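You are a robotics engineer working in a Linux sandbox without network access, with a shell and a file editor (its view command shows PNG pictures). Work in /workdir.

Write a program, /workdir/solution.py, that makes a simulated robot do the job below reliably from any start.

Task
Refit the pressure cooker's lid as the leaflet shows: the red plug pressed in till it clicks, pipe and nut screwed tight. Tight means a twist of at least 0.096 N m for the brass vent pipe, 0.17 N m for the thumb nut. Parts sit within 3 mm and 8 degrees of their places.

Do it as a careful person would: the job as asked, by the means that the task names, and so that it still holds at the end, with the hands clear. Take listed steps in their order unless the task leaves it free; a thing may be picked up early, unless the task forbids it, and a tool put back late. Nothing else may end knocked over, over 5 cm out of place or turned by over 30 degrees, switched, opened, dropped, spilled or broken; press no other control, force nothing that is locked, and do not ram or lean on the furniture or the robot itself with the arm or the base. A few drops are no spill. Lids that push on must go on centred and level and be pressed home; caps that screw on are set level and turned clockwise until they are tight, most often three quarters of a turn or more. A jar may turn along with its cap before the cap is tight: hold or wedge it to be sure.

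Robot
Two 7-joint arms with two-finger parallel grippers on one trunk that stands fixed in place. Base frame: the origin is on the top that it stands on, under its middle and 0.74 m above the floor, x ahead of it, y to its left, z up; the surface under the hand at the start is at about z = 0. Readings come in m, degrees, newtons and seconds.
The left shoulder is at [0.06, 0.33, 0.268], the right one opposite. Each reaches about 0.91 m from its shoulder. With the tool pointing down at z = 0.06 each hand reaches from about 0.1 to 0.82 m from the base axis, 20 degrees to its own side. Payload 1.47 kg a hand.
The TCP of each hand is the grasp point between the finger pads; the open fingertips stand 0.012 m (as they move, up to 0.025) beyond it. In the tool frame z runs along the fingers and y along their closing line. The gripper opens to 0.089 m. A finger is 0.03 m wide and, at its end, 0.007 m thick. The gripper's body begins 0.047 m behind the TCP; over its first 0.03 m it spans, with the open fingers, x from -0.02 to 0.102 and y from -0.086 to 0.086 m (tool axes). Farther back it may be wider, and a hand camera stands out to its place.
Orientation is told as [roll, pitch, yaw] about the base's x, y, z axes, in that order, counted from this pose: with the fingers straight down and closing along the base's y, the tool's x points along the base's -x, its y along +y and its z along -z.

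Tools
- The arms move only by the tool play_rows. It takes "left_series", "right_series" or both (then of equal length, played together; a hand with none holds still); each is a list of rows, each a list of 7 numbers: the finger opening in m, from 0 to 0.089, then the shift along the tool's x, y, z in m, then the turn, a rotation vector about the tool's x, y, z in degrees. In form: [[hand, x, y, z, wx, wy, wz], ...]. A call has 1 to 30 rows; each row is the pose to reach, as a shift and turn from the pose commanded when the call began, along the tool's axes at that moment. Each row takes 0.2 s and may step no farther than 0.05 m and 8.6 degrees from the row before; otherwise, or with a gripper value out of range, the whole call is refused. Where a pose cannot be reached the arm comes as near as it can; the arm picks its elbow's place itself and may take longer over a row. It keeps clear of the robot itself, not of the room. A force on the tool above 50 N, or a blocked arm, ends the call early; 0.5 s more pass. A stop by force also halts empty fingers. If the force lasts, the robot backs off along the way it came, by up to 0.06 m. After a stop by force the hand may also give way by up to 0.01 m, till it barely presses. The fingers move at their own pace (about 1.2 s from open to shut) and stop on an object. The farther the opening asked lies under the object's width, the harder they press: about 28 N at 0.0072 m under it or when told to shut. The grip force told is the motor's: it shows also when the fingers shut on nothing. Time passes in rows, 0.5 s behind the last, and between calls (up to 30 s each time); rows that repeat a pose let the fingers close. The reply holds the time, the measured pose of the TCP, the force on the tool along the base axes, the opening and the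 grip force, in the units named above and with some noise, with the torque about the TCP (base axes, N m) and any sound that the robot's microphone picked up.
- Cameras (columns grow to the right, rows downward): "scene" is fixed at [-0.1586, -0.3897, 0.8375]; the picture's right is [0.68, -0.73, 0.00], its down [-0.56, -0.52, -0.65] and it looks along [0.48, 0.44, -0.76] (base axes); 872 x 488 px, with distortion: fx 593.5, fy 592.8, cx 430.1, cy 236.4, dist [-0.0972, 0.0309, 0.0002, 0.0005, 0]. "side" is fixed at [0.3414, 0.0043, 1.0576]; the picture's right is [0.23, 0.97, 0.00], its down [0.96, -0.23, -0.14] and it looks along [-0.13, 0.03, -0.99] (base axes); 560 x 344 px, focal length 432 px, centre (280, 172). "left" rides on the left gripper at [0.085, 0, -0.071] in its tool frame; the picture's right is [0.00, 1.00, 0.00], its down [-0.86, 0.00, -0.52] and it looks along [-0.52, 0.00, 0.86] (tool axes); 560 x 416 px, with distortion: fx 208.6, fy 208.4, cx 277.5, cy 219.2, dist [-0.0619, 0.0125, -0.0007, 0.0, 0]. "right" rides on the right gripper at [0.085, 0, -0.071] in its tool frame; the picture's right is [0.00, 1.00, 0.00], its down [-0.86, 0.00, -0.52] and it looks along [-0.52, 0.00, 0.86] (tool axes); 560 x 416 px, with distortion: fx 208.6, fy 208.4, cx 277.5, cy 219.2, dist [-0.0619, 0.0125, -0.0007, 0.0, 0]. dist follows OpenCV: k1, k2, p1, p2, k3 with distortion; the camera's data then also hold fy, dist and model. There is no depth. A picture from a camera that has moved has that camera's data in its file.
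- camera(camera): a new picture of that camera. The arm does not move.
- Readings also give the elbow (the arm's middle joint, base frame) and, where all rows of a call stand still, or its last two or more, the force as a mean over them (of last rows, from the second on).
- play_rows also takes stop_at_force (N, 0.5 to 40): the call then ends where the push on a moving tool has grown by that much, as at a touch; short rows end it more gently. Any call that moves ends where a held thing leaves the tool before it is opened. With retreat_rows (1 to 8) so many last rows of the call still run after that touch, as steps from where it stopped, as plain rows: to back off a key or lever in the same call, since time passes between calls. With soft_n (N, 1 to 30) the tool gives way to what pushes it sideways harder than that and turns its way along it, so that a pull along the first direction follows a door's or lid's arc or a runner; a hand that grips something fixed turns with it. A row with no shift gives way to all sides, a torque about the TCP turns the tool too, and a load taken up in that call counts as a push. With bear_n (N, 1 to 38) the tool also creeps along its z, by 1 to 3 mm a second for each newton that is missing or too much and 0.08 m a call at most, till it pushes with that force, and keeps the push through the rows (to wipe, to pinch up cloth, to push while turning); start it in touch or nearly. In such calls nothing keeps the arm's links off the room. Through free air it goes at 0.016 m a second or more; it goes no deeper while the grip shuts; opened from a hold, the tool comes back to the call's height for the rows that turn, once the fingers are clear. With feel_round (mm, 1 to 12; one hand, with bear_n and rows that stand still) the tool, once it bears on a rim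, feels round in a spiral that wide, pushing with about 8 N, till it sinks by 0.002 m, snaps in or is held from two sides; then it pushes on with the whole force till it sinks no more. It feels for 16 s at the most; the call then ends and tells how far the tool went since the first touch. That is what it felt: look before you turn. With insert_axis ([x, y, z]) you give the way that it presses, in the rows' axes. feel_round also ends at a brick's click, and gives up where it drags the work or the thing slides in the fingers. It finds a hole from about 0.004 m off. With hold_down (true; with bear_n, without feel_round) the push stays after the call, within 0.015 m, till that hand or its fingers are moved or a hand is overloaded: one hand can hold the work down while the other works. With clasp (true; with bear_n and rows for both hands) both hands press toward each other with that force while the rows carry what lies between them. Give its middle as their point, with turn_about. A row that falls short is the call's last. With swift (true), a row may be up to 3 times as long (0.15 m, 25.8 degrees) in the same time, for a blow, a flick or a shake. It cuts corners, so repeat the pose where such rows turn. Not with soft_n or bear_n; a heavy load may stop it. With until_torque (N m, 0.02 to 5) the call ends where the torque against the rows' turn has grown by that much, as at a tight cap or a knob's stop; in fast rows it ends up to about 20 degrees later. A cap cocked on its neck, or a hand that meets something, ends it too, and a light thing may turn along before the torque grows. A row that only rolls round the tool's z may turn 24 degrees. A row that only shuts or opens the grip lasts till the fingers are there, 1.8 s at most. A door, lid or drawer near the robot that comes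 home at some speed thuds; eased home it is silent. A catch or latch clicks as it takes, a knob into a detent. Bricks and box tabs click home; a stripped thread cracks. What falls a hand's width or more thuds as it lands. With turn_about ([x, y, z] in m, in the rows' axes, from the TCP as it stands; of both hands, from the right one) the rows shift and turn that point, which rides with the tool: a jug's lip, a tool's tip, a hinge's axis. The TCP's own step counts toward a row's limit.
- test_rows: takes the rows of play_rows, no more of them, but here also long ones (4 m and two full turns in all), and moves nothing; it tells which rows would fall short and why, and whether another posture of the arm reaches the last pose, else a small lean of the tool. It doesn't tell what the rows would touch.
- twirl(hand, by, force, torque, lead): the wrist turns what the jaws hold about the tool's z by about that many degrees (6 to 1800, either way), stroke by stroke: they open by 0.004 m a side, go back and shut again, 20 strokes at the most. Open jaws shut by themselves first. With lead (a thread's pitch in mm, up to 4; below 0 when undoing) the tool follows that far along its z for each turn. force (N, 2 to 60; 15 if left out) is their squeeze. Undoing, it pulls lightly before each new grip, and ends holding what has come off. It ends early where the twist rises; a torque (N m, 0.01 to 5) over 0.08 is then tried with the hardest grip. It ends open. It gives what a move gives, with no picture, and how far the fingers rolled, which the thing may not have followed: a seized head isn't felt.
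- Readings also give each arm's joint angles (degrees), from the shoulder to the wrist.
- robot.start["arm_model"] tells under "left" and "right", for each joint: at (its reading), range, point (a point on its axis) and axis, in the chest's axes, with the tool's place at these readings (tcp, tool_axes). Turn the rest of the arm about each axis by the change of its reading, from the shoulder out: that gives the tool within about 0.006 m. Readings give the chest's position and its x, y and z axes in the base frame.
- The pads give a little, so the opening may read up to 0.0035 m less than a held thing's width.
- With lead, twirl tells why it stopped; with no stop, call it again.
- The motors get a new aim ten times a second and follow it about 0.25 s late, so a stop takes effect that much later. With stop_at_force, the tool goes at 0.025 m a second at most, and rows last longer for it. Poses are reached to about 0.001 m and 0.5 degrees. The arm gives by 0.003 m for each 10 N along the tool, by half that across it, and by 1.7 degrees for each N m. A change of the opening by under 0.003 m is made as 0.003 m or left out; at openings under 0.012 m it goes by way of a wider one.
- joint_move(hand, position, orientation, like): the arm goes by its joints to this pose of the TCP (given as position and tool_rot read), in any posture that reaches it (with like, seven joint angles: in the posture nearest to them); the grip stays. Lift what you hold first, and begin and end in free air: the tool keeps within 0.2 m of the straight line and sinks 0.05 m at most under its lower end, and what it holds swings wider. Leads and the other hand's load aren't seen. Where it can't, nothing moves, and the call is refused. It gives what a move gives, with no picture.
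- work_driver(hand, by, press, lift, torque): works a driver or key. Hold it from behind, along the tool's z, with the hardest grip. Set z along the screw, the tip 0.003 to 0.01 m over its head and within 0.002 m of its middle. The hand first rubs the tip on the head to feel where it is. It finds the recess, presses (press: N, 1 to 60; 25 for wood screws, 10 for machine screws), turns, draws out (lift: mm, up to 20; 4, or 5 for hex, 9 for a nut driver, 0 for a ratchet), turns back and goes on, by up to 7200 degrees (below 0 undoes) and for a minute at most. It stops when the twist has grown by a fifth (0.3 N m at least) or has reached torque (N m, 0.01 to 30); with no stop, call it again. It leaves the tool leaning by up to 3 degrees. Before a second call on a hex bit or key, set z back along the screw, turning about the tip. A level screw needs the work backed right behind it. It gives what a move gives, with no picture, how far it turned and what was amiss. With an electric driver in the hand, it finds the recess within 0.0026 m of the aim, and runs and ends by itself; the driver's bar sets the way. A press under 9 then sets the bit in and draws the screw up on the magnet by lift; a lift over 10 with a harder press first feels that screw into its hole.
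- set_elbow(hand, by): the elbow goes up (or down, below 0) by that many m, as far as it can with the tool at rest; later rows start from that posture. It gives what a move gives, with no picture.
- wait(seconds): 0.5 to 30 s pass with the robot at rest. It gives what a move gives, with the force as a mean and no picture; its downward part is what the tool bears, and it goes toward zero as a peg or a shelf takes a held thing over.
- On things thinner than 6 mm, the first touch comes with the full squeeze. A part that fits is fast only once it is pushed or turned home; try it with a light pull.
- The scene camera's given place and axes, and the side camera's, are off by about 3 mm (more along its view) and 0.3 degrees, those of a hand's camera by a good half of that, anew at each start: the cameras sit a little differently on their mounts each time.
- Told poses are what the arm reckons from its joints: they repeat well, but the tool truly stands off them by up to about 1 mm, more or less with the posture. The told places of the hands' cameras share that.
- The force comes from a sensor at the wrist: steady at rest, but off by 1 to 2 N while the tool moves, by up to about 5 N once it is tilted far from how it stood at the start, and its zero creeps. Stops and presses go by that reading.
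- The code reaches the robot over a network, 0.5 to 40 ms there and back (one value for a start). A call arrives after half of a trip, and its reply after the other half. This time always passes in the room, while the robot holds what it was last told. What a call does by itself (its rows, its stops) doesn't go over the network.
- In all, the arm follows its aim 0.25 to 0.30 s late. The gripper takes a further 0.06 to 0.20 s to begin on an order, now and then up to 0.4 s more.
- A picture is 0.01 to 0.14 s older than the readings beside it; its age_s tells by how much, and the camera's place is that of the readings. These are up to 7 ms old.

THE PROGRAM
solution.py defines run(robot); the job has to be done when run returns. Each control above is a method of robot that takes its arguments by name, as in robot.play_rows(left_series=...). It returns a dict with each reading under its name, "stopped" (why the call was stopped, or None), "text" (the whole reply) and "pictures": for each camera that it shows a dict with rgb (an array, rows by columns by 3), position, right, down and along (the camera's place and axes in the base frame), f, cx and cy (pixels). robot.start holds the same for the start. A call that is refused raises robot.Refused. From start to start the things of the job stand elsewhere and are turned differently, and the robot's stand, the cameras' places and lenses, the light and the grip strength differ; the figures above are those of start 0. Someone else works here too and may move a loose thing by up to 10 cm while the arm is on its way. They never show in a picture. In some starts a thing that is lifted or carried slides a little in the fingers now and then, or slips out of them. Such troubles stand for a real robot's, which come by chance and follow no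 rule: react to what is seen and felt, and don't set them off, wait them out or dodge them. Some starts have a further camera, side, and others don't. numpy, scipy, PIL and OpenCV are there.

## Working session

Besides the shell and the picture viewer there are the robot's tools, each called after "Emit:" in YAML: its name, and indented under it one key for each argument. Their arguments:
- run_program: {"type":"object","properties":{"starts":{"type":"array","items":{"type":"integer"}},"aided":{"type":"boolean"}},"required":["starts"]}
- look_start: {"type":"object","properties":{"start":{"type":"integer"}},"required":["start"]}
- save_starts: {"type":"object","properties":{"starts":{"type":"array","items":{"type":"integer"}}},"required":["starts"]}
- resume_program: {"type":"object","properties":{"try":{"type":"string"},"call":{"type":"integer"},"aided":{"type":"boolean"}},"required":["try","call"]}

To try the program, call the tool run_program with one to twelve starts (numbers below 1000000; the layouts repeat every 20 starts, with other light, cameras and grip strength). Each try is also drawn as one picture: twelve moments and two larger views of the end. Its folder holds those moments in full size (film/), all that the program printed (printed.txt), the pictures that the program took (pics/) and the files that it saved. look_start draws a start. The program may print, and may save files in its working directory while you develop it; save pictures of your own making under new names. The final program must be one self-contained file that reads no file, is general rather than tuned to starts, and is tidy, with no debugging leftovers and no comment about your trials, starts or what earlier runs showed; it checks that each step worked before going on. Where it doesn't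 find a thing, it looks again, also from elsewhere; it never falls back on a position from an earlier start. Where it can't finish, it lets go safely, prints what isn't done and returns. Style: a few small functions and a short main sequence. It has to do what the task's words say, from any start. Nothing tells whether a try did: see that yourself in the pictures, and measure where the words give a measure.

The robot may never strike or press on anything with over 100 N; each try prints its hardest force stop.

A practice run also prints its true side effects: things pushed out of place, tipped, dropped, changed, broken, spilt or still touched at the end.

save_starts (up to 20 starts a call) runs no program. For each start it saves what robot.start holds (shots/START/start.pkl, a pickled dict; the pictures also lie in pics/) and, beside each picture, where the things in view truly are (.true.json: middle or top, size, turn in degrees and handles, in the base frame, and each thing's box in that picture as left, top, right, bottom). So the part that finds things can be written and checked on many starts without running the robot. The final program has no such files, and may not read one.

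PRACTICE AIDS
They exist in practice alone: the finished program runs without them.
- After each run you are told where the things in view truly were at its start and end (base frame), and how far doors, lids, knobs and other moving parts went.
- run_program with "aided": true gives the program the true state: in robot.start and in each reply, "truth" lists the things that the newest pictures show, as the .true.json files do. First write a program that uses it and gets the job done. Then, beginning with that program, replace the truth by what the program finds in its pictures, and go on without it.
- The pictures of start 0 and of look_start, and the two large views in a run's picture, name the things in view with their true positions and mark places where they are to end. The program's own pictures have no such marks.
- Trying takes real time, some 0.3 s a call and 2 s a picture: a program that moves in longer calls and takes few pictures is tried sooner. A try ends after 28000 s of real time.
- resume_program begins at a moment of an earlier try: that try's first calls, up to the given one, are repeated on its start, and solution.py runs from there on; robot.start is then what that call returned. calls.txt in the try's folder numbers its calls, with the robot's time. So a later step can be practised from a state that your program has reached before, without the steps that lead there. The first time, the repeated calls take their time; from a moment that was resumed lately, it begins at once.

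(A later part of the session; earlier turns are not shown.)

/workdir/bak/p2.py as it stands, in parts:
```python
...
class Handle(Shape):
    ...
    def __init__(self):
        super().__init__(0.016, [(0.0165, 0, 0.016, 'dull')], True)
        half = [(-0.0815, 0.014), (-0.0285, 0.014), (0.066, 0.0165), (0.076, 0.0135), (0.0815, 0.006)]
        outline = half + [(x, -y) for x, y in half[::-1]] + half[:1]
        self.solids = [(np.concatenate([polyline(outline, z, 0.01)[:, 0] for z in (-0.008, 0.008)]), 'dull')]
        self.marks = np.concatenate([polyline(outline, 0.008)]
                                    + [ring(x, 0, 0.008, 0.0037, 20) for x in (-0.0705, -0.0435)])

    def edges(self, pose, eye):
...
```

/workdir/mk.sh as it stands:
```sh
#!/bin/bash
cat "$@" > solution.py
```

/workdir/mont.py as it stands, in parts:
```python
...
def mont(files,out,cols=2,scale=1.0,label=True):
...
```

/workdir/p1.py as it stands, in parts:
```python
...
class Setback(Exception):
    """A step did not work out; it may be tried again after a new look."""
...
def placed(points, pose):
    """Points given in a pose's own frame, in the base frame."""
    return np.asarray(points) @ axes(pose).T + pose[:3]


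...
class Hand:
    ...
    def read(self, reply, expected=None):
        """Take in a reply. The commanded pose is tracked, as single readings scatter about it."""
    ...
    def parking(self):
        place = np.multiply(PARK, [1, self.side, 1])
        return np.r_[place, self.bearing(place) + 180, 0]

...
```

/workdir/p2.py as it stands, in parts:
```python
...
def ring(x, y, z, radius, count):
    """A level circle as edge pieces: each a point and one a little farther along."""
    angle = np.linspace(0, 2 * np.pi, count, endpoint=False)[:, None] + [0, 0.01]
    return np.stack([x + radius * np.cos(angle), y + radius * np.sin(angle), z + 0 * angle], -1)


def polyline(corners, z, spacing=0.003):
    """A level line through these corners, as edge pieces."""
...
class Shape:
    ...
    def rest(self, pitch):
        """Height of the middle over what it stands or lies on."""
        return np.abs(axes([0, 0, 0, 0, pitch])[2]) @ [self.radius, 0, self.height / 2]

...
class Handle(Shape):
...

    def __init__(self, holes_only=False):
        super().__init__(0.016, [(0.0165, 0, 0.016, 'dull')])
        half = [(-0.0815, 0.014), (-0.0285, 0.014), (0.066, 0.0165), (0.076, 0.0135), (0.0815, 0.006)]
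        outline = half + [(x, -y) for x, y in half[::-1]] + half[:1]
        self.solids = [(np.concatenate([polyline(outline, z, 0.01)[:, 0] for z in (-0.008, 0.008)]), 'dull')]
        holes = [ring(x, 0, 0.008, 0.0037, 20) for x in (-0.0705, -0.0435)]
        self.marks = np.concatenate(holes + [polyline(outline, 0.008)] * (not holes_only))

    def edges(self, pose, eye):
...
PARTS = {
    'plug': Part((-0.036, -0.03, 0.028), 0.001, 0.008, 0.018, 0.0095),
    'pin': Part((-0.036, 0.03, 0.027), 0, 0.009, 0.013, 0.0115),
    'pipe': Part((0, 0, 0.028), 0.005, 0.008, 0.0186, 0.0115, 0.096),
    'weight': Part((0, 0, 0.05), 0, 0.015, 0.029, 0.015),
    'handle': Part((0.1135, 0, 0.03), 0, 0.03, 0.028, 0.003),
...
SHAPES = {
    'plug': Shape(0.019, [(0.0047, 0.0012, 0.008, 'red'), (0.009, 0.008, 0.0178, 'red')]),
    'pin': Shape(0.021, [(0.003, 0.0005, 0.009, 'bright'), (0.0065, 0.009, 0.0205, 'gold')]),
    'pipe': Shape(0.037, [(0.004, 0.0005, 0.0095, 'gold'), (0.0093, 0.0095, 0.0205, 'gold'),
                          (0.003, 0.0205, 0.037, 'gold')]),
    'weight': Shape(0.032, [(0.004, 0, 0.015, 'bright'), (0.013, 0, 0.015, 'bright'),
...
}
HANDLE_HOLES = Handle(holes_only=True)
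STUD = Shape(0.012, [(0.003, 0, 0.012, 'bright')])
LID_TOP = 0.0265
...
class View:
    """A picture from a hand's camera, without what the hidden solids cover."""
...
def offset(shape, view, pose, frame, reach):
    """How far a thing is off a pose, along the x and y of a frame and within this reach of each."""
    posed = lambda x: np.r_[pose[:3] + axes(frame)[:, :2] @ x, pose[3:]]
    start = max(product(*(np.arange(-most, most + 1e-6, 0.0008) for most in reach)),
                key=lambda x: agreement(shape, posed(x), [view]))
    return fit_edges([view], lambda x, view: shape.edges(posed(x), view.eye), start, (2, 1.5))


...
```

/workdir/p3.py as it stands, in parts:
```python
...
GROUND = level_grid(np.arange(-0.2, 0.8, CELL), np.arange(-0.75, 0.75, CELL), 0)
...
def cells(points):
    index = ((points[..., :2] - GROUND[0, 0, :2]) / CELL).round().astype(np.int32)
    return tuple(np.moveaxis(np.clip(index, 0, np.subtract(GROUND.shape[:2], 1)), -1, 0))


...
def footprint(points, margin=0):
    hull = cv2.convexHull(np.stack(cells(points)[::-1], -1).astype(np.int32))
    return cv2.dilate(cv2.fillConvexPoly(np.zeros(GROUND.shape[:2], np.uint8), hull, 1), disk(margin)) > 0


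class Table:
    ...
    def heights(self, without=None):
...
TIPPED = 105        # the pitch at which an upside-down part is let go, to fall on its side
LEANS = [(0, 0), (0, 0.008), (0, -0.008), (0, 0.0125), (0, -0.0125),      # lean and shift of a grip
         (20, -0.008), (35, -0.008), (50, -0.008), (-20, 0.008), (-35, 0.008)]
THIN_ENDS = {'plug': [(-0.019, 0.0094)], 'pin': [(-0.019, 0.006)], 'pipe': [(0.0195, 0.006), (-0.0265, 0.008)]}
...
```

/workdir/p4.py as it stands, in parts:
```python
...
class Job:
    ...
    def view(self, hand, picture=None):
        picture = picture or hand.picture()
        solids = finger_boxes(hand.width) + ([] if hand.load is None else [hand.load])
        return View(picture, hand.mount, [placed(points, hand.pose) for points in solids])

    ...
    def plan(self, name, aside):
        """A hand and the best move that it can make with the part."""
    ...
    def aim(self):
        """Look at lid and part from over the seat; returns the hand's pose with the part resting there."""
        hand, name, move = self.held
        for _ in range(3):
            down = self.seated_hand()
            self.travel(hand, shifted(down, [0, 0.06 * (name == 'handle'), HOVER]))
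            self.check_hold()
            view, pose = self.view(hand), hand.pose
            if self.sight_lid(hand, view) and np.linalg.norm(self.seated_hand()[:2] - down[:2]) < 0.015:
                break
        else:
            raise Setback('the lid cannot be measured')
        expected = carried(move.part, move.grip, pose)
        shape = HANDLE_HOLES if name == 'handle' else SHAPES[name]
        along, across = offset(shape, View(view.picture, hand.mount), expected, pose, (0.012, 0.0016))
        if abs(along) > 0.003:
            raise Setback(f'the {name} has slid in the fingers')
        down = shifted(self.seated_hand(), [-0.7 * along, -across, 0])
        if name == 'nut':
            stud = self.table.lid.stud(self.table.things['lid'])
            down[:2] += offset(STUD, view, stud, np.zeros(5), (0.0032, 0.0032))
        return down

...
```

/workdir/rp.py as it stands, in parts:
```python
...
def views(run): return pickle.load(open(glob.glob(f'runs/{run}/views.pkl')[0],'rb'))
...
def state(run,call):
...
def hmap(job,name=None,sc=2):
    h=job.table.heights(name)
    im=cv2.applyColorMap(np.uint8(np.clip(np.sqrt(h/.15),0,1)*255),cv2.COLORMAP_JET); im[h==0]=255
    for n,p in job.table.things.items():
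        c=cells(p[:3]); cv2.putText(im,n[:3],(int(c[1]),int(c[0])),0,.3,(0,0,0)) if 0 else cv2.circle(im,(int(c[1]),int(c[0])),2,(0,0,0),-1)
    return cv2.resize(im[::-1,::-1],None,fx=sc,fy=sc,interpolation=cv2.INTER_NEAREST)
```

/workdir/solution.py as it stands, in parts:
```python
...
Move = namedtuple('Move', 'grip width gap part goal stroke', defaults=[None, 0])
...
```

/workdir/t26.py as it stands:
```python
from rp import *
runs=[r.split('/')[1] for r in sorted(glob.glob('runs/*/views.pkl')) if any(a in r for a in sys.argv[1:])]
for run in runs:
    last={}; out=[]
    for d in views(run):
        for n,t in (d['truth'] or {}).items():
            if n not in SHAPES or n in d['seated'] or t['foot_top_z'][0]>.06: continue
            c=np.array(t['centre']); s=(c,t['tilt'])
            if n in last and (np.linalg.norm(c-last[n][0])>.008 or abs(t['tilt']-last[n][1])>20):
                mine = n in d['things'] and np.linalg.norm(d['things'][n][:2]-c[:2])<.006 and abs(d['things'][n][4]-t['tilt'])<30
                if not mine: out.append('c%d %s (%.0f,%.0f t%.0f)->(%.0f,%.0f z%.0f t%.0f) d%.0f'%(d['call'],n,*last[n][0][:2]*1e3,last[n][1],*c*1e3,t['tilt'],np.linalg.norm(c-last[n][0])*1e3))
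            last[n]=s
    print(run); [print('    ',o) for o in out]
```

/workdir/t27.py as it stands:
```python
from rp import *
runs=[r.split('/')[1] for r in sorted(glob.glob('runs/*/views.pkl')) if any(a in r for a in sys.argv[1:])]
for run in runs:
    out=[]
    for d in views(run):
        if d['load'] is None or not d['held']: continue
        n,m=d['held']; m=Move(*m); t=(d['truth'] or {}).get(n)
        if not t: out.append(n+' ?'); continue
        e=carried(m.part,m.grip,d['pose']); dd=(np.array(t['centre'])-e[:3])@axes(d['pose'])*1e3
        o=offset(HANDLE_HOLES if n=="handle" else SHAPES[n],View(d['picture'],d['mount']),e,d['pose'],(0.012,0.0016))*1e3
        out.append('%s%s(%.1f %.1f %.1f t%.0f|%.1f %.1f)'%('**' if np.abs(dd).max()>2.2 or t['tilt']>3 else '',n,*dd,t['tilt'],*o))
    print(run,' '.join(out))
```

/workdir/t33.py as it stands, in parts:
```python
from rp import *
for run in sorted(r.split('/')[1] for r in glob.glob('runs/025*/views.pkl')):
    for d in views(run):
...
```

```bash
cd /workdir && python3 - <<'EOF'
def sub(s,a,b):
    assert a in s,a
    return s.replace(a,b,1)
s=open('p2.py').read()
s=sub(s,"""        holes = [ring(x, 0, 0.008, 0.0037, 20) for x in (-0.0705, -0.0435)]
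        self.marks = np.concatenate(holes + [polyline(outline, 0.008)] * (not holes_only))
""","""        self.marks = np.concatenate([polyline(outline, 0.008)]
                                    + [ring(x, 0, 0.008, 0.0037, 20) for x in (-0.0705, -0.0435)])
""")
s=sub(s,"self, holes_only=False","self"); s=sub(s,"HANDLE_HOLES = Handle(holes_only=True)\n","")
open('p2.py','w').write(s)
s=open('p4.py').read()
i=s.index("        shape = HANDLE_HOLES"); j=s.index("            raise Setback(f'the {name} has slid")
s=s[:i]+"""        reach = 0.0032 if name == 'handle' else 0.012, 0.0016
        along, across = offset(SHAPES[name], View(view.picture, hand.mount), expected, pose, reach)
        if abs(along) > 0.004:
"""+s[j:]
open('p4.py','w').write(s)
EOF
sed -i 's/HANDLE_HOLES if n=="handle" else //' t27.py
cat > t34.py <<'EOF'
"""planner on random drop places next to obstacles (no test_rows)"""
from rp import *
import time,collections
rng=np.random.default_rng(int(sys.argv[1])); N=int(sys.argv[2]); touch=float(sys.argv[3])
Hand.can_follow=lambda s,l:True
Job.make_room=lambda s,h:None
runs=sorted(r.split('/')[1] for r in glob.glob('runs/025*/views.pkl')); stat=collections.Counter(); o=[]
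for run in runs:
    job=state(run,70); T=job.table; T.seated.clear(); base=dict(T.things)
    for h in job.hands: h.pose=h.parking()
    for k in range(N):
        T.things.clear(); T.things.update(base); T.seated.clear()
        i=rng.choice([0,1,2,3,5]); name=list(PARTS)[i]
        for n in list(PARTS)[:i]: T.seated.append(n); T.things.pop(n,None)
        T.things.pop(name,None); sh=SHAPES[name]
        pitch=90 if name=='pipe' else rng.choice([0,90,90,180])
        H=T.heights(); occ=H>0
        if 'handle' in T.seated: pass
        while True:
            p=np.r_[rng.uniform(.05,.5),rng.uniform(-.35,.35),sh.rest(pitch),rng.uniform(0,360),pitch]
            if not (footprint(placed(sh.points,p),.003)&occ).any(): break
        if touch>=0:
            dd,ix=ndimage.distance_transform_edt(~occ,return_indices=True); c=cells(p[:3]); to=GROUND[ix[0][c],ix[1][c],:2]-p[:2]; to/=np.linalg.norm(to)
            while not (footprint(placed(sh.points,p))&occ).any(): p[:2]+=.001*to
            p[:2]-=touch*to
        T.things[name]=p; t0=time.time()
        try: hand,move=job.plan(name,False); r='ok'
        except Setback: r='FAIL'
        stat[name,pitch,r]+=1
        if r=='FAIL':
            print(run,name,p,'%.1fs'%(time.time()-t0)); im=hmap(job,None,2); c=cells(p[:3]); y,x=2*(399-c[0]),2*(599-c[1])
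            im=cv2.copyMakeBorder(im,100,100,100,100,0)[y:y+200,x:x+200].copy(); cv2.putText(im,'%s %d'%(name,pitch),(3,15),0,.5,(0,0,0),1); o.append(im)
print(sorted(stat.items())); print(sum(v for k,v in stat.items() if k[2]=='FAIL'),sum(stat.values()))
if o: mont(o[:35],'v/a.png',7)
EOF
time python3 t34.py 0 10 0.001
```

```text
025_start1 plug [  0.0518   0.2521   0.0095  12.0908 180.    ] 0.3s
025_start1 weight [ 0.1969 -0.0436  0.0143 10.1951 90.    ] 0.2s
025_start1 weight [  0.5017   0.2556   0.0143 246.7951  90.    ] 0.1s
025_start1 nut [ 0.3508 -0.0822  0.0125 48.6347 90.    ] 0.2s
025_start1 nut [  0.1309  -0.2926   0.007  162.1222   0.    ] 0.5s
025_start1 plug [  0.1358  -0.3129   0.0095 145.6387 180.    ] 0.4s
025_start11 plug [  0.1359   0.3103   0.0095 131.4397 180.    ] 0.4s
025_start11 weight [  0.2781   0.2997   0.0143 158.5358  90.    ] 0.2s
025_start11 plug [  0.4975   0.1783   0.009  165.6163  90.    ] 0.1s
025_start11 pin [  0.4508  -0.2548   0.0065 272.8624  90.    ] 0.1s
025_start12 nut [  0.5465  -0.32     0.0125 296.1743  90.    ] 0.1s
025_start12 weight [  0.5404  -0.3426   0.0143 131.4166  90.    ] 0.1s
025_start12 weight [  0.1044   0.2607   0.016   21.4071 180.    ] 0.3s
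025_start12 pin [  0.4394  -0.1481   0.0105  50.8488 180.    ] 0.2s
025_start13 pipe [  0.264   -0.2145   0.0093 242.544   90.    ] 0.1s
025_start13 pin [ 0.0828  0.0361  0.0065 71.0046 90.    ] 0.1s
025_start2 nut [  0.371   -0.0722   0.0125 292.8723  90.    ] 0.2s
025_start2 pin [  0.1418   0.2192   0.0065 295.5971  90.    ] 0.1s
025_start2 nut [  0.2393   0.1875   0.0125 205.4465  90.    ] 0.1s
025_start3 weight [  0.4151   0.5219   0.0143 126.1997  90.    ] 0.1s
025_start3 pin [  0.0604  -0.2496   0.0065 318.0307  90.    ] 0.1s
025_start4 plug [  0.0679  -0.2489   0.009  206.7761  90.    ] 0.1s
025_start4 weight [ 0.4974  0.4786  0.0143 54.7228 90.    ] 0.1s
025_start5 weight [  0.0938   0.0347   0.0143 192.9236  90.    ] 0.1s
025_start6 nut [  0.3264   0.2307   0.0125 244.0076  90.    ] 0.2s
025_start6 plug [  0.1195  -0.2787   0.009  182.1501  90.    ] 0.1s
025_start6 plug [  0.1324  -0.302    0.0095 198.3762 180.    ] 0.2s
025_start6 plug [  0.0673   0.2519   0.0095 295.6416   0.    ] 0.3s
025_start7 pipe [  0.5053  -0.0477   0.0093 303.4853  90.    ] 0.1s
025_start8 weight [  0.0835   0.0431   0.0143 264.9325  90.    ] 0.1s
025_start9 pin [  0.094   -0.2617   0.0105 263.5488   0.    ] 0.3s
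[(('nut', np.int64(0), 'FAIL'), 1), (('nut', np.int64(0), 'ok'), 4), (('nut', np.int64(90), 'FAIL'), 5), (('nut', np.int64(90), 'ok'), 10), (('nut', np.int64(180), 'ok'), 7), (('pin', np.int64(0), 'FAIL'), 1), (('pin', np.int64(0), 'ok'), 3), (('pin', np.int64(90), 'FAIL'), 4), (('pin', np.int64(90), 'ok'), 8), (('pin', np.int64(180), 'FAIL'), 1), (('pin', np.int64(180), 'ok'), 3), (('pipe', 90, 'FAIL'), 2), (('pipe', 90, 'ok'), 22), (('plug', np.int64(0), 'FAIL'), 1), (('plug', np.int64(0), 'ok'), 6), (('plug', np.int64(90), 'FAIL'), 3), (('plug', np.int64(90), 'ok'), 4), (('plug', np.int64(180), 'FAIL'), 4), (('plug', np.int64(180), 'ok'), 1), (('weight', np.int64(0), 'ok'), 3), (('weight', np.int64(90), 'FAIL'), 8), (('weight', np.int64(90), 'ok'), 11), (('weight', np.int64(180), 'FAIL'), 1), (('weight', np.int64(180), 'ok'), 7)]
31 120
real	0m35.449s
user	0m34.893s
sys	0m1.024s
```

View /workdir/v/a.png

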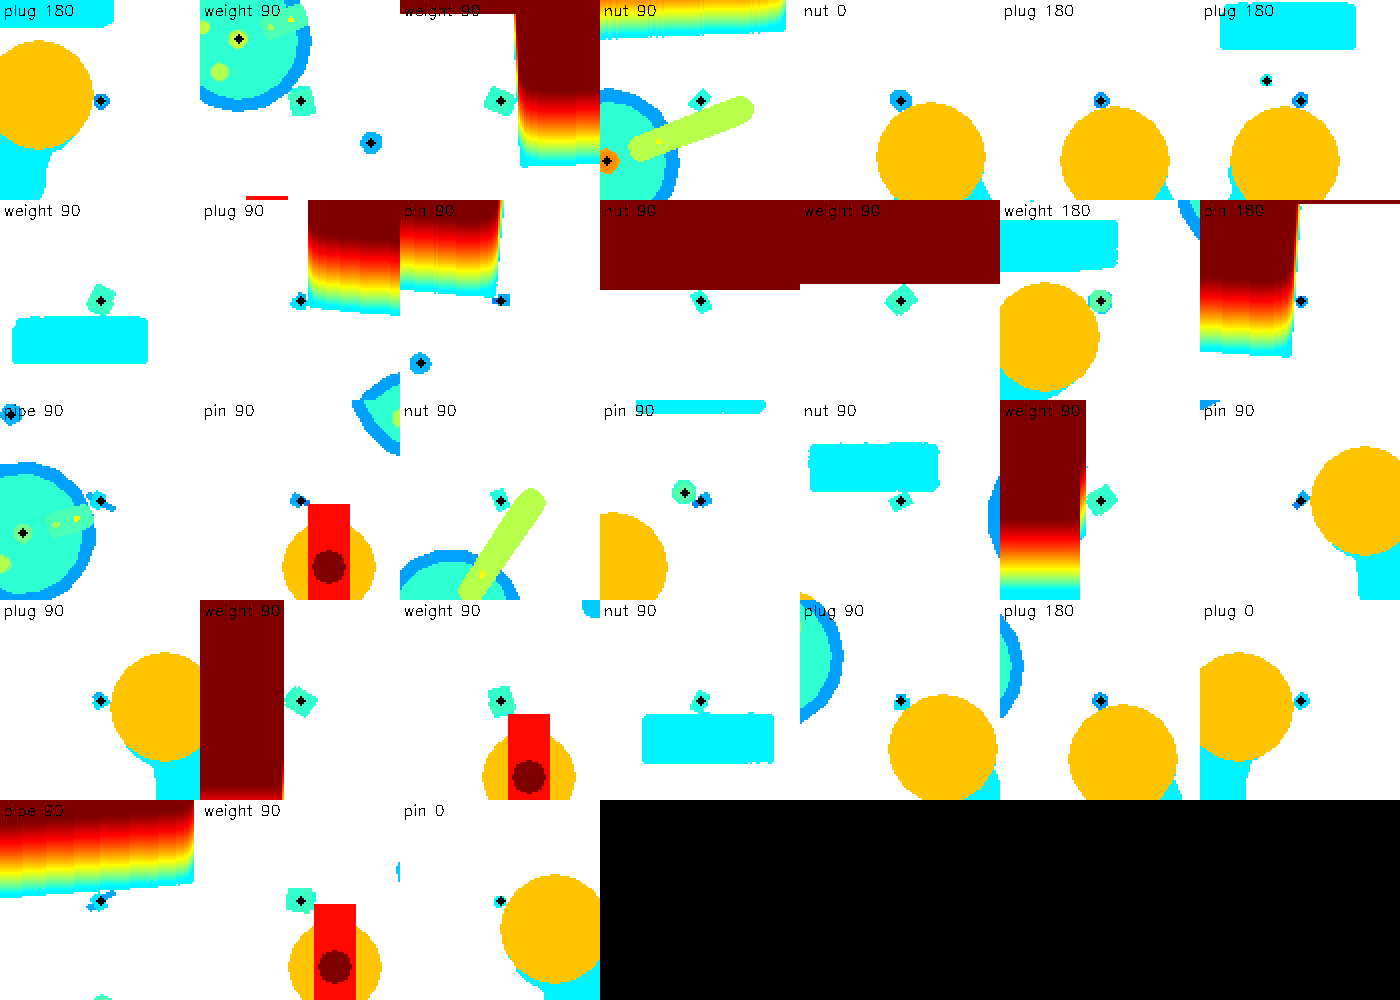

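```bash
cd /workdir
./mk.sh p1.py p2.py p3.py p4.py dbg.py && python3 -c "import ast;ast.parse(open('solution.py').read())"
```

```text
(no output)
```

Emit:
run_program:
  starts: [3,13,7,11]
  aided: true

```text
start 3: the program ran to its end; ended at 1221 s after 1124 calls; force stops 0; side effects: none; picture: runs/028_start3/film.png
truly, at the start (base frame, m): small cooker lid middle [0.255, -0.092, 0.03], turned 153.0 degrees; yellow pressure pin middle [0.047, -0.102, 0.011], turned 38.0 degrees; valve weight middle [0.314, 0.088, 0.016], turned -30.0 degrees; black lid handle middle [0.214, -0.373, 0.008], turned 31.0 degrees; red safety plug middle [0.384, 0.091, 0.01], turned -93.0 degrees; brass vent pipe middle [0.118, 0.085, 0.01], turned -19.0 degrees; thumb nut middle [0.374, -0.369, 0.007], turned -173.0 degrees; leaflet middle [0.534, -0.1, 0.133], turned -90.0 degrees; valve board middle [0.18, 0.17, 0.009], turned -90.0 degrees
truly, at the end (base frame, m): small cooker lid middle [0.253, -0.09, 0.03], turned 151.0 degrees; yellow pressure pin middle [0.27, -0.133, 0.038], turned 37.0 degrees; valve weight middle [0.254, -0.09, 0.066], turned -50.0 degrees; black lid handle middle [0.154, -0.035, 0.036], turned 151.0 degrees; red safety plug middle [0.299, -0.081, 0.038], turned -114.0 degrees; brass vent pipe middle [0.253, -0.09, 0.047], turned 177.0 degrees; thumb nut middle [0.34, -0.241, 0.007], turned -37.0 degrees
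Setback: the left hand did not get through: stopped in row 11 (left hand): the held thing left the tool; the commanded pose is now the measured one
Setback: the pipe does not go into its seat
Setback: the fingers met something at the handle
Setback: the right hand did not get through: stopped in row 2 (right hand): the held thing left the tool; the commanded pose is now the measured one
Setback: the nut is upside down
Setback: no good grip on the nut
Setback: no good grip on the nut
Setback: no good grip on the nut
Setback: no good grip on the nut
Setback: no good grip on the nut
Setback: no good grip on the nut
Not done: nut.
END calls 1124 tests 169 t 1221 real 1639 cpu 84

start 13: the program ran to its end; ended at 1208 s after 1138 calls; force stops 0; side effects: none; picture: runs/028_start13/film.png
truly, at the start (base frame, m): small cooker lid middle [0.226, -0.117, 0.03], turned -74.0 degrees; yellow pressure pin middle [0.266, 0.059, 0.011], turned -176.0 degrees; valve weight middle [0.311, 0.277, 0.016], turned -14.0 degrees; black lid handle middle [-0.01, -0.187, 0.008], turned -107.0 degrees; red safety plug middle [0.114, 0.127, 0.01], turned -97.0 degrees; brass vent pipe middle [0.286, 0.168, 0.01], turned -20.0 degrees; thumb nut middle [0.374, -0.104, 0.007], turned 7.0 degrees; leaflet middle [0.527, -0.014, 0.133], turned -91.0 degrees; valve board middle [0.18, 0.27, 0.009], turned -90.0 degrees
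truly, at the end (base frame, m): small cooker lid middle [0.228, -0.119, 0.03], turned -76.0 degrees; yellow pressure pin middle [0.249, -0.077, 0.038], turned 37.0 degrees; valve weight middle [0.275, 0.101, 0.016], turned -124.0 degrees; black lid handle middle [-0.01, -0.187, 0.008], turned -107.0 degrees; red safety plug middle [0.19, -0.091, 0.038], turned -127.0 degrees; brass vent pipe middle [0.228, -0.119, 0.047], turned 113.0 degrees; thumb nut middle [0.374, -0.104, 0.007], turned 7.0 degrees
Setback: the pin is not in the fingers
Setback: the left hand did not get through: stopped in row 2 (left hand): the held thing left the tool; the commanded pose is now the measured one
Setback: the left hand did not get through: stopped in row 9 (left hand): the held thing left the tool; the commanded pose is now the measured one
Setback: no good grip on the weight
Setback: no good grip on the weight
Setback: no good grip on the weight
Setback: no good grip on the weight
Setback: no good grip on the weight
Setback: no good grip on the weight
Setback: no good grip on the weight
Not done: weight, handle, nut.
END calls 1138 tests 172 t 1208 real 1592 cpu 106

start 7: the program ran to its end; ended at 1521 s after 981 calls; force stops 0; side effects: none; picture: runs/028_start7/film.png
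truly, at the start (base frame, m): small cooker lid middle [0.175, -0.02, 0.03], turned -74.0 degrees; yellow pressure pin middle [0.321, -0.08, 0.011], turned 138.0 degrees; valve weight middle [0.373, -0.049, 0.016], turned 57.0 degrees; black lid handle middle [0.51, -0.219, 0.008], turned 171.0 degrees; red safety plug middle [0.408, 0.202, 0.01], turned -59.0 degrees; brass vent pipe middle [0.166, 0.165, 0.01], turned 146.0 degrees; thumb nut middle [0.364, -0.166, 0.007], turned 173.0 degrees; leaflet middle [0.602, 0.053, 0.133], turned -86.0 degrees; valve board middle [0.28, 0.22, 0.009], turned -90.0 degrees
truly, at the end (base frame, m): small cooker lid middle [0.179, -0.021, 0.03], turned -75.0 degrees; yellow pressure pin middle [0.199, 0.021, 0.038], turned -126.0 degrees; valve weight middle [0.179, -0.021, 0.066], turned 30.0 degrees; black lid handle middle [0.207, -0.131, 0.036], turned -77.0 degrees; red safety plug middle [0.141, 0.006, 0.038], turned -52.0 degrees; brass vent pipe middle [0.179, -0.021, 0.047], turned -68.0 degrees; thumb nut middle [0.358, -0.151, 0.013], turned -160.0 degrees
Setback: the pin is not in the fingers
Setback: the left hand did not get through: stopped in row 1 (left hand): the held thing left the tool; the commanded pose is now the measured one
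Setback: the right hand did not get through: stopped in row 14 (right hand): the held thing left the tool; the commanded pose is now the measured one
Setback: the right hand did not get through: stopped in row 2 (right hand): the held thing left the tool; the commanded pose is now the measured one
Setback: not found: nut
Setback: not found: nut
Setback: not found: nut
Setback: no good grip on the nut
Setback: no good grip on the nut
Setback: the nut is out of reach
Setback: the nut is out of reach
Not done: nut.
END calls 981 tests 70 t 1521 real 2004 cpu 214

start 11: the program ran to its end; ended at 799 s after 574 calls; force stops 0; side effects: cooker handle is still touched; picture: runs/028_start11/film.png
truly, at the start (base frame, m): small cooker lid middle [0.324, 0.031, 0.03], turned -87.0 degrees; yellow pressure pin middle [0.162, 0.354, 0.011], turned 180.0 degrees; valve weight middle [0.316, 0.259, 0.016], turned -37.0 degrees; black lid handle middle [0.161, -0.145, 0.008], turned -173.0 degrees; red safety plug middle [0.318, 0.156, 0.01], turned 21.0 degrees; brass vent pipe middle [0.112, 0.13, 0.01], turned -91.0 degrees; thumb nut middle [0.372, -0.155, 0.007], turned 133.0 degrees; leaflet middle [0.566, -0.046, 0.133], turned -95.0 degrees; valve board middle [0.23, 0.32, 0.009], turned -90.0 degrees
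truly, at the end (base frame, m): small cooker lid middle [0.324, 0.03, 0.03], turned -84.0 degrees; yellow pressure pin middle [0.35, 0.069, 0.038], turned -130.0 degrees; valve weight middle [0.324, 0.03, 0.066], turned -71.0 degrees; black lid handle middle [0.315, -0.016, 0.25], turned 29.0 degrees; red safety plug middle [0.29, 0.063, 0.038], turned -124.0 degrees; brass vent pipe middle [0.324, 0.03, 0.047], turned -31.0 degrees; thumb nut middle [0.34, -0.24, 0.007], turned -148.0 degrees; leaflet middle [0.566, -0.046, 0.133], turned -95.0 degrees; valve board middle [0.23, 0.32, 0.009], turned -90.0 degrees
Setback: the plug is not in the fingers
Setback: the lid cannot be measured
Setback: the lid is not where it was
^^^^^^^^^^
  File "solution.py", line 1262, in run
    while to_do and job.persist(to_do[0]):
                    ~~~~~~~~~~~^^^^^^^^^^
  File "solution.py", line 1255, in persist
    self.tried(self.recover) or self.tried(self.recover)
    ~~~~~~~~~~^^^^^^^^^^^^^^
  File "solution.py", line 1244, in tried
    step(*args)
    ~~~~^^^^^^^
  File "solution.py", line 1230, in recover
    self.put_down(first_goal(Space(self.table.heights()), hand, name, goals, hand.pose)
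                  ~~~~~~~~~~^^^^^^^^^^^^^^^^^^^^^^^^^^^^^^^^^^^^^^^^^^^^^^^^^^^^^^^^^^^
  File "solution.py", line 858, in first_goal
    for move, way in islice(filter(lambda entry: entry[1], ways), 10):
                     ~~~~~~^^^^^^^^^^^^^^^^^^^^^^^^^^^^^^^^^^^^^^^^^^
  File "solution.py", line 857, in <genexpr>
    ways = ((move, delivery(space, hand, name, move, start)) for move in moves)
                                                                         ^^^^^
  File "solution.py", line 807, in resting_goals
    for spot, twist in product(table.free_spots(hand, name)[:60], (90, -90)):
                               ~~~~~~~~~~~~~~~~^^^^^^^^^^^^
  File "solution.py", line 691, in free_spots
    heights[footprint(placed(SHAPES['handle'].points, self.seat('handle')))] += 0.03
                                                      ~~~~~~~~~^^^^^^^^^^
  File "solution.py", line 616, in seat
    return self.lid.seat(name, self.things['lid'])
                               ~~~~~~~~~~~^^^^^^^
KeyError: 'lid'

END calls 574 tests 44 t 799 real 1197 cpu 87
```

```bash
cd /workdir && python3 t26.py 028; cat > lg.sh <<'EOF'
#!/bin/bash
# lg.sh RUN [from] [n]: compact log
awk -v f=${2:-0} '{c=substr($1,2)+0} c>=f' runs/$1/log.txt | grep -v "  test:\|until_torque\|find [a-z]* dict -> True.*\[0.[6-9][0-9]*\]$" | sed 's/the commanded pose.*one//; s/r [0-9]*: the force on.*//; s/Move(grip/(/; s/ -> None//' | cut -c1-${W:-190} | head -${3:-60}
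EOF
chmod +x lg.sh; ./lg.sh 028_start11 330 40
```

```text
028_start11
     c82 plug (318,156 t0)->(380,167 z9 t90) d63
     c287 pipe (112,130 t90)->(428,274 z10 t90) d347
028_start13
     c123 pin (266,59 t0)->(326,61 z7 t90) d60
     c247 pin (250,60 t0)->(221,58 z7 t90) d29
     c541 weight (311,277 t0)->(275,101 z16 t180) d180
028_start3
     c145 pipe (118,85 t90)->(405,254 z10 t90) d333
     c486 handle (250,-451 t0)->(196,-460 z8 t0) d55
028_start7
     c118 pin (321,-80 t0)->(270,-139 z7 t90) d78
     c268 pipe (312,60 t90)->(396,157 z10 t90) d128
     c451 handle (510,-219 t0)->(407,-335 z8 t0) d155
     c522 nut (364,-166 t0)->(358,-151 z13 t90) d17
c331 t441 put_down 
c333 t441 plan pipe False -> (L ([370.0 180.0 36.5 154.2 0] w19/33 goal[321.8 30.4 51.5 -48.9 0] 180)) 
c339 t448 find pipe list -> True [368.7 179.6 18.5 -115.8 0] <pipe 370 180 f0 y-106 t0> [0.84]
c345 t456 pick L pipe -> ([368.9 179.5 36.6 154.2 0] w19/33 goal[321.8 30.4 51.5 -48.9 0] 180) w 0.0188
c349 t460 sight_lid L View -> True [322.2 29.7 13.2 633.0 0] <lid 324 30 f0 y-87 t0> agree 0.80
c349 t460 aim -> [322.3 29.8 69.6 221.2 0] <pipe 322 31 f107 y-39 t2>[321.8 30.4 126.0 -49.1 0] off [-0.2 -0.1]
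c352 t464      {'stop_at_force': 3} [322.8  29.7  69.1] -138.6 F [0.3, 1.1, 1.1] Mz 0.02 gap 0.0188 
c353 t467      {'bear_n': 6} [322.9  29.6  69.1] -138.6 F [-2.2, 3.0, 7.4] Mz 0.01 gap 0.0188 
c353 t467 insert [322.3 29.8 69.6 221.2 0] -> True [322.9 29.6 69.1 221.4 -0]
c404 t552      {'bear_n': 10} [323.6  29.6  67.3] -143.1 F [-2.8, 0.2, 7.9] Mz 0.11 gap 0.0188 
c405 t553      {'bear_n': 10} [323.7  29.7  67. ] -147.3 F [-1.1, 1.5, 7.9] Mz 0.14 gap 0.0188 
c405 t553 tighten [322.9 29.6 67.3 221.4 0] -> True 
c411 t561      {'stop_at_force': 2.5} [322.2  28.7  89.4] -147.8 F [0.0, 0.5, 1.1] Mz -0.01 gap 0.0 
c411 t561 touch L pipe -> -0.0006 
c412 t562 fit pipe 
c414 t562 plan weight False -> (L ([313.2 258.2 40.0 165.0 0] w29/43 goal[322.2 29.7 66.0 -33.9 0] 0)) 
c419 t567 find weight list -> True [314.4 258.4 16.0 0.0 0] <weight 316 259 f0 y-37 t0> [0.79]
c425 t575 pick L weight -> ([314.6 258.6 39.6 164.8 0] w29/43 goal[322.2 29.7 66.0 -33.9 0] 0) w 0.0300
c429 t579 sight_lid L View -> True [322.3 29.4 13.2 636.0 0] <lid 324 30 f0 y-84 t0> agree 0.69
c429 t579 aim -> [323.0 31.1 89.6 130.9 0] <weight 323 30 f124 y-71 t0>[322.5 30.1 140.7 -33.8 0] off [-1.3  1.4]
c432 t585      {'stop_at_force': 3} [323.2  30.4  90.4] 131.0 F [0.7, 0.4, 0.9] Mz 0.0 gap 0.03 
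c432 t585 insert [323.0 31.1 89.6 130.9 0] -> True [323.2 30.4 90.4 131.0 -0]
c437 t591      {'stop_at_force': 2.5} [322.5  29.7 106.5] 131.0 F [0.1, 0.3, 1.0] Mz -0.01 gap 0.0 
c437 t591 touch L weight -> -0.0005 
c438 t592 fit weight 
c443 t599 plan nut True -> (R ([371.2 -153.6 28.0 210.0 0] w25/39 goal[340.0 -240.0 7.0 77.8 0] 0)) 
c448 t607 find nut list -> True [371.4 -153.5 7.0 0.0 0] <nut 372 -155 f0 y133 t0> [0.88]
c458 t619 pick R nut -> ([371.7 -152.7 27.9 210.1 -0] w25/39 goal[340.0 -240.0 7.0 77.8 0] 0) w 0.0240
c463 t626      {'stop_at_force': 4} [ 339.5 -239.6   27.8] -71.9 F [-0.1, -0.3, 0.4] Mz 0.0 gap 0.024 
c465 t628 put_down 
c472 t635 plan handle False -> (L ([209.6 -137.7 28.0 7.0 0] w28/42 goal[334.2 -83.4 38.0 636.0 0] 0)) 
c478 t645 find handle list -> True [158.6 -144.9 8.0 186.8 0] <handle 161 -145 f0 y-173 t0> [0.81]
c487 t656 pick L handle -> ([207.7 -139.1 28.3 6.9 -0] w28/42 goal[334.2 -83.4 38.0 636.0 0] 0) w 0.0281
c500 t674 find lid list -> True [322.0 29.7 13.2 996.5 0] <lid 324 30 f0 y-84 t0> [0.57, 0.3, 0.37, 0.27, 0.35]
c500 t674 sight_lid L View -> False [322.0 29.7 13.2 996.5 0] <lid 324 30 f0 y-84 t0> agree 0.35
c512 t697 find lid list -> True [321.9 29.6 13.2 1356.4 0] <lid 324 30 f0 y-84 t0> [0.56, 0.3, 0.37, 0.27, 0.34]
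c512 t697 sight_lid L View -> False [321.9 29.6 13.2 1356.4 0] <lid 324 30 f0 y-84 t0> agree 0.35
c524 t723 find lid list -> True [322.1 29.8 13.2 1355.9 0] <lid 324 30 f0 y-84 t0> [0.58, 0.3, 0.37, 0.0, 0.34]
c524 t723 sight_lid L View -> False [322.1 29.8 13.2 1355.9 0] <lid 324 30 f0 y-84 t0> agree 0.34
c524 t723 SETBACK the lid cannot be measured (None, None)
```

```bash
cd /workdir && ./lg.sh 028_start13 120 75
```

```text
c146 t244 find pin dict -> True [324.4 60.7 6.5 184.1 90] <pin 326 61 f-1 y-86 t90> [0.0, 0.0, 0.0, 0.0, 0.72, 0.0, 0.0, 0.0]
c151 t265 plan pin False -> (L ([324.4 60.7 28.0 94.1 0] w21/35 goal[280.0 30.0 6.5 126.2 90] 0)) 
c157 t273 find pin list -> True [325.1 61.3 6.5 185.2 90] <pin 326 61 f-1 y-86 t90> [0.77]
c164 t283 pick L pin -> ([325.0 61.2 28.2 95.4 0] w21/35 goal[280.0 30.0 6.5 126.2 90] 0) w 0.0213
c169 t289      {'stop_at_force': 4} [279.9  30.2  29.3] 36.4 F [-0.4, 0.5, 0.7] Mz 0.01 gap 0.0213 
c171 t291 put_down 
c179 t300 plan pin False -> (L ([282.2 27.0 28.0 126.2 0] w13/27 goal[250.0 90.0 6.5 38.3 90] 0)) 
c185 t309 find pin list -> True [280.0 30.1 6.5 125.5 90] <pin 281 31 f-1 y-144 t90> [0.77]
c193 t319 pick L pin -> ([282.2 27.3 28.1 125.7 0] w13/27 goal[250.0 90.0 6.5 38.3 90] 0) w 0.0127
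c198 t326      {'stop_at_force': 4} [247.5  87.2  27.8] 38.4 F [0.1, 0.4, 0.0] Mz 0.0 gap 0.0127 
c200 t328 put_down 
c202 t328 plan pin False -> (L ([266.2 102.8 27.7 38.3 59] w13/27 goal[250.0 60.0 10.5 215.1 0] 0)) 
c208 t335 find pin list -> True [249.8 88.7 6.5 39.6 90] <pin 251 90 f-1 y129 t90> [0.8]
c218 t348 pick L pin -> ([265.1 101.4 28.5 39.8 59] w13/27 goal[250.0 60.0 10.5 215.1 0] 0) w 0.0127
c224 t359      {'stop_at_force': 4} [267.9  72.9  29.8] -144.6 F [0.5, 0.5, 0.9] Mz 0.02 gap 0.0127 
c226 t361 put_down 
c228 t361 plan pin False -> (L ([250.0 60.0 36.5 125.1 0] w13/27 goal[244.6 -73.0 37.5 204.6 0] 0)) 
c234 t368 find pin list -> True [249.1 59.9 10.5 215.1 0] <pin 250 60 f0 y-133 t0> [0.83]
c241 t377      {} [249.1  59.9 121.9] 125.1 F [0.0, 0.2, -0.8] Mz 0.0 gap 0.0067 r 2: the held thing left the tool; the c
c241 t377 SETBACK the left hand did not get through: stopped in row 2 (left hand): the held thing left the tool;  (0.0067, 0.0)
c272 t426 find pin dict -> True [218.7 57.1 6.5 0.4 90] <pin 221 58 f-3 y-91 t90> [0.0, 0.0, 0.0, 0.67, 0.66, 0.0, 0.0, 0.0]
c276 t440 plan pin False -> (L ([218.7 57.1 28.0 90.4 0] w21/35 goal[280.0 30.0 6.5 126.2 90] 0)) 
c282 t448 find pin list -> True [219.3 57.3 6.5 -2.6 90] <pin 221 58 f-3 y-91 t90> [0.81]
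c290 t458 pick L pin -> ([219.6 56.6 27.8 87.3 0] w21/35 goal[280.0 30.0 6.5 126.2 90] 0) w 0.0208
c295 t467      {'stop_at_force': 4} [280.6  30.8  27.7] -143.9 F [0.5, 0.4, -0.1] Mz -0.01 gap 0.0208 
c297 t469 put_down 
c305 t476 plan pin False -> (L ([282.2 27.0 28.0 126.2 0] w13/27 goal[250.0 90.0 6.5 38.3 90] 0)) 
c311 t485 find pin list -> True [278.1 29.3 6.5 126.2 90] <pin 279 30 f-3 y37 t90> [0.79]
c321 t497 pick L pin -> ([280.2 26.7 28.4 126.1 0] w13/27 goal[250.0 90.0 6.5 38.3 90] 0) w 0.0127
c326 t504      {'stop_at_force': 4} [247.8  87.8  28.1] 38.4 F [-0.2, 0.6, 0.2] Mz 0.0 gap 0.0127 
c328 t506 put_down 
c330 t506 plan pin False -> (L ([266.2 102.8 27.7 38.3 59] w13/27 goal[250.0 60.0 10.5 215.1 0] 0)) 
c336 t514 find pin list -> True [250.0 89.1 6.5 41.3 90] <pin 251 90 f-3 y-51 t90> [0.8]
c344 t524 pick L pin -> ([265.4 102.6 27.9 40.8 59] w13/27 goal[250.0 60.0 10.5 215.1 0] 0) w 0.0127
c352 t536 put_down 
c354 t536 plan pin False -> (L ([250.0 60.0 36.5 125.1 0] w13/27 goal[244.5 -72.7 37.5 204.6 0] 0)) 
c360 t543 find pin list -> True [250.0 59.5 10.5 215.1 0] <pin 251 60 f0 y69 t0> [0.86]
c370 t554 pick L pin -> ([250.5 59.1 36.5 125.1 0] w13/27 goal[244.5 -72.7 37.5 204.6 0] 0) w 0.0127
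c374 t558 sight_lid L View -> True [224.6 -115.8 13.2 1005.3 0] <lid 226 -116 f0 y-74 t0> agree 0.79
c374 t558 aim -> [244.2 -73.1 63.5 114.6 0] <pin 246 -73 f102 y58 t2>[244.8 -72.8 112.1 204.5 -0] off [-0.9 -0.1]
c379 t564      {'stop_at_force': 3} [244.5 -73.5  70.7] 114.5 F [0.0, 0.7, -0.6] Mz 0.0 gap 0.0127 
c380 t566      {'bear_n': 6} [244.7 -73.5  70.5] 114.6 F [0.5, 3.1, 4.7] Mz 0.0 gap 0.0127 
c381 t569      {'bear_n': 7, 'feel_round': 3} [244.4 -73.2  62.8] 114.6 F [-0.1, 0.8, -0.1] Mz 0.0 gap 0.0127 r 10: it sank and bears again, or is hel
c381 t569 insert [244.2 -73.1 63.5 114.6 0] -> True [244.4 -73.2 62.8 114.6 1]
c386 t575      {'stop_at_force': 2.5} [244.6 -73.2  72.1] 114.5 F [0.3, 0.9, -0.1] Mz 0.0 gap 0.0 
c386 t575 touch L pin -> -0.0009 
c387 t576 fit pin 
c389 t576 plan pipe False -> (L ([280.4 168.8 28.0 160.1 0] w19/33 goal[250.0 60.0 9.3 35.1 90] 0)) 
c394 t582 find pipe list -> True [283.1 168.1 9.3 -20.5 90] <pipe 286 168 f0 y-20 t90> [0.73]
c401 t591 pick L pipe -> ([280.2 169.3 28.4 159.4 0] w19/33 goal[250.0 60.0 9.3 35.1 90] 0) w 0.0187
c406 t597      {'stop_at_force': 4} [247.2  57.8  28.1] -144.9 F [-0.1, 1.0, -1.1] Mz 0.0 gap 0.0187 
c408 t599 put_down 
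c410 t599 plan pipe False -> (L ([271.3 75.0 29.6 35.1 50] w6/26 goal[250.0 60.0 18.5 215.1 0] 0)) 
c417 t609 find pipe list -> True [250.4 59.1 9.3 33.4 90] <pipe 253 60 f-2 y-55 t90> [0.73]
c423 t616 pick L pipe -> ([272.3 73.1 29.5 33.5 50] w6/26 goal[250.0 60.0 18.5 215.1 0] 0) w 0.0067
c429 t629      {'stop_at_force': 4} [267.2  71.4  46.7] -145.0 F [0.6, 1.2, 0.0] Mz 0.06 gap 0.0067 
c431 t631 put_down 
c433 t631 plan pipe False -> (L ([250.0 60.0 36.5 125.1 0] w19/33 goal[224.6 -115.8 51.5 290.3 0] 180)) 
c439 t638 find pipe list -> True [250.8 59.3 18.5 215.1 0] <pipe 252 60 f0 y47 t0> [0.8]
c445 t646 pick L pipe -> ([251.2 59.3 36.4 125.3 0] w19/33 goal[224.6 -115.8 51.5 290.3 0] 180) w 0.0187
c449 t650 sight_lid L View -> True [224.8 -116.7 13.2 1005.2 0] <lid 226 -116 f0 y-74 t0> agree 0.76
c449 t650 aim -> [225.1 -116.1 69.4 200.5 0] <pipe 224 -116 f107 y121 t0>[224.6 -115.6 126.5 289.9 -0] off [0.4 0.1]
c454 t657      {'stop_at_force': 3} [ 224.9 -116.2   70.9] -159.4 F [-0.1, 1.0, -4.9] Mz 0.0 gap 0.0187 
c455 t660      {'bear_n': 6} [ 226.  -117.6   70.7] -159.3 F [0.1, 1.3, 5.1] Mz 0.0 gap 0.0185 
c455 t660 insert [225.1 -116.1 69.4 200.5 0] -> True [226.0 -117.6 70.7 200.7 0]
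c512 t760      {'bear_n': 10} [ 227.2 -118.5   67. ] -163.6 F [-2.5, 4.1, 11.7] Mz 0.12 gap 0.0187 
c513 t761      {'bear_n': 10} [ 227.2 -118.5   66.8] -167.8 F [-1.9, 3.8, 9.3] Mz 0.14 gap 0.0187 
c513 t761 tighten [226.0 -117.6 67.3 200.7 0] -> True 
c519 t768      {'stop_at_force': 2.5} [ 224.1 -116.9   89.4] -167.9 F [-0.2, 1.3, 0.5] Mz 0.0 gap 0.0 
c519 t768 touch L pipe -> -0.0006 
c520 t769 fit pipe 
c522 t769 plan weight False -> (L ([309.8 276.2 40.0 165.0 0] w29/43 goal[224.8 -116.7 66.0 -54.8 0] 0)) 
c527 t776 find weight list -> True [309.9 276.5 16.0 0.0 0] <weight 311 277 f0 y-14 t0> [0.81]
c534 t785 pick L weight -> ([309.6 276.6 40.0 164.9 0] w29/43 goal[224.8 -116.7 66.0 -54.8 0] 0) w 0.0300
c536 t788 HEARD thud
```

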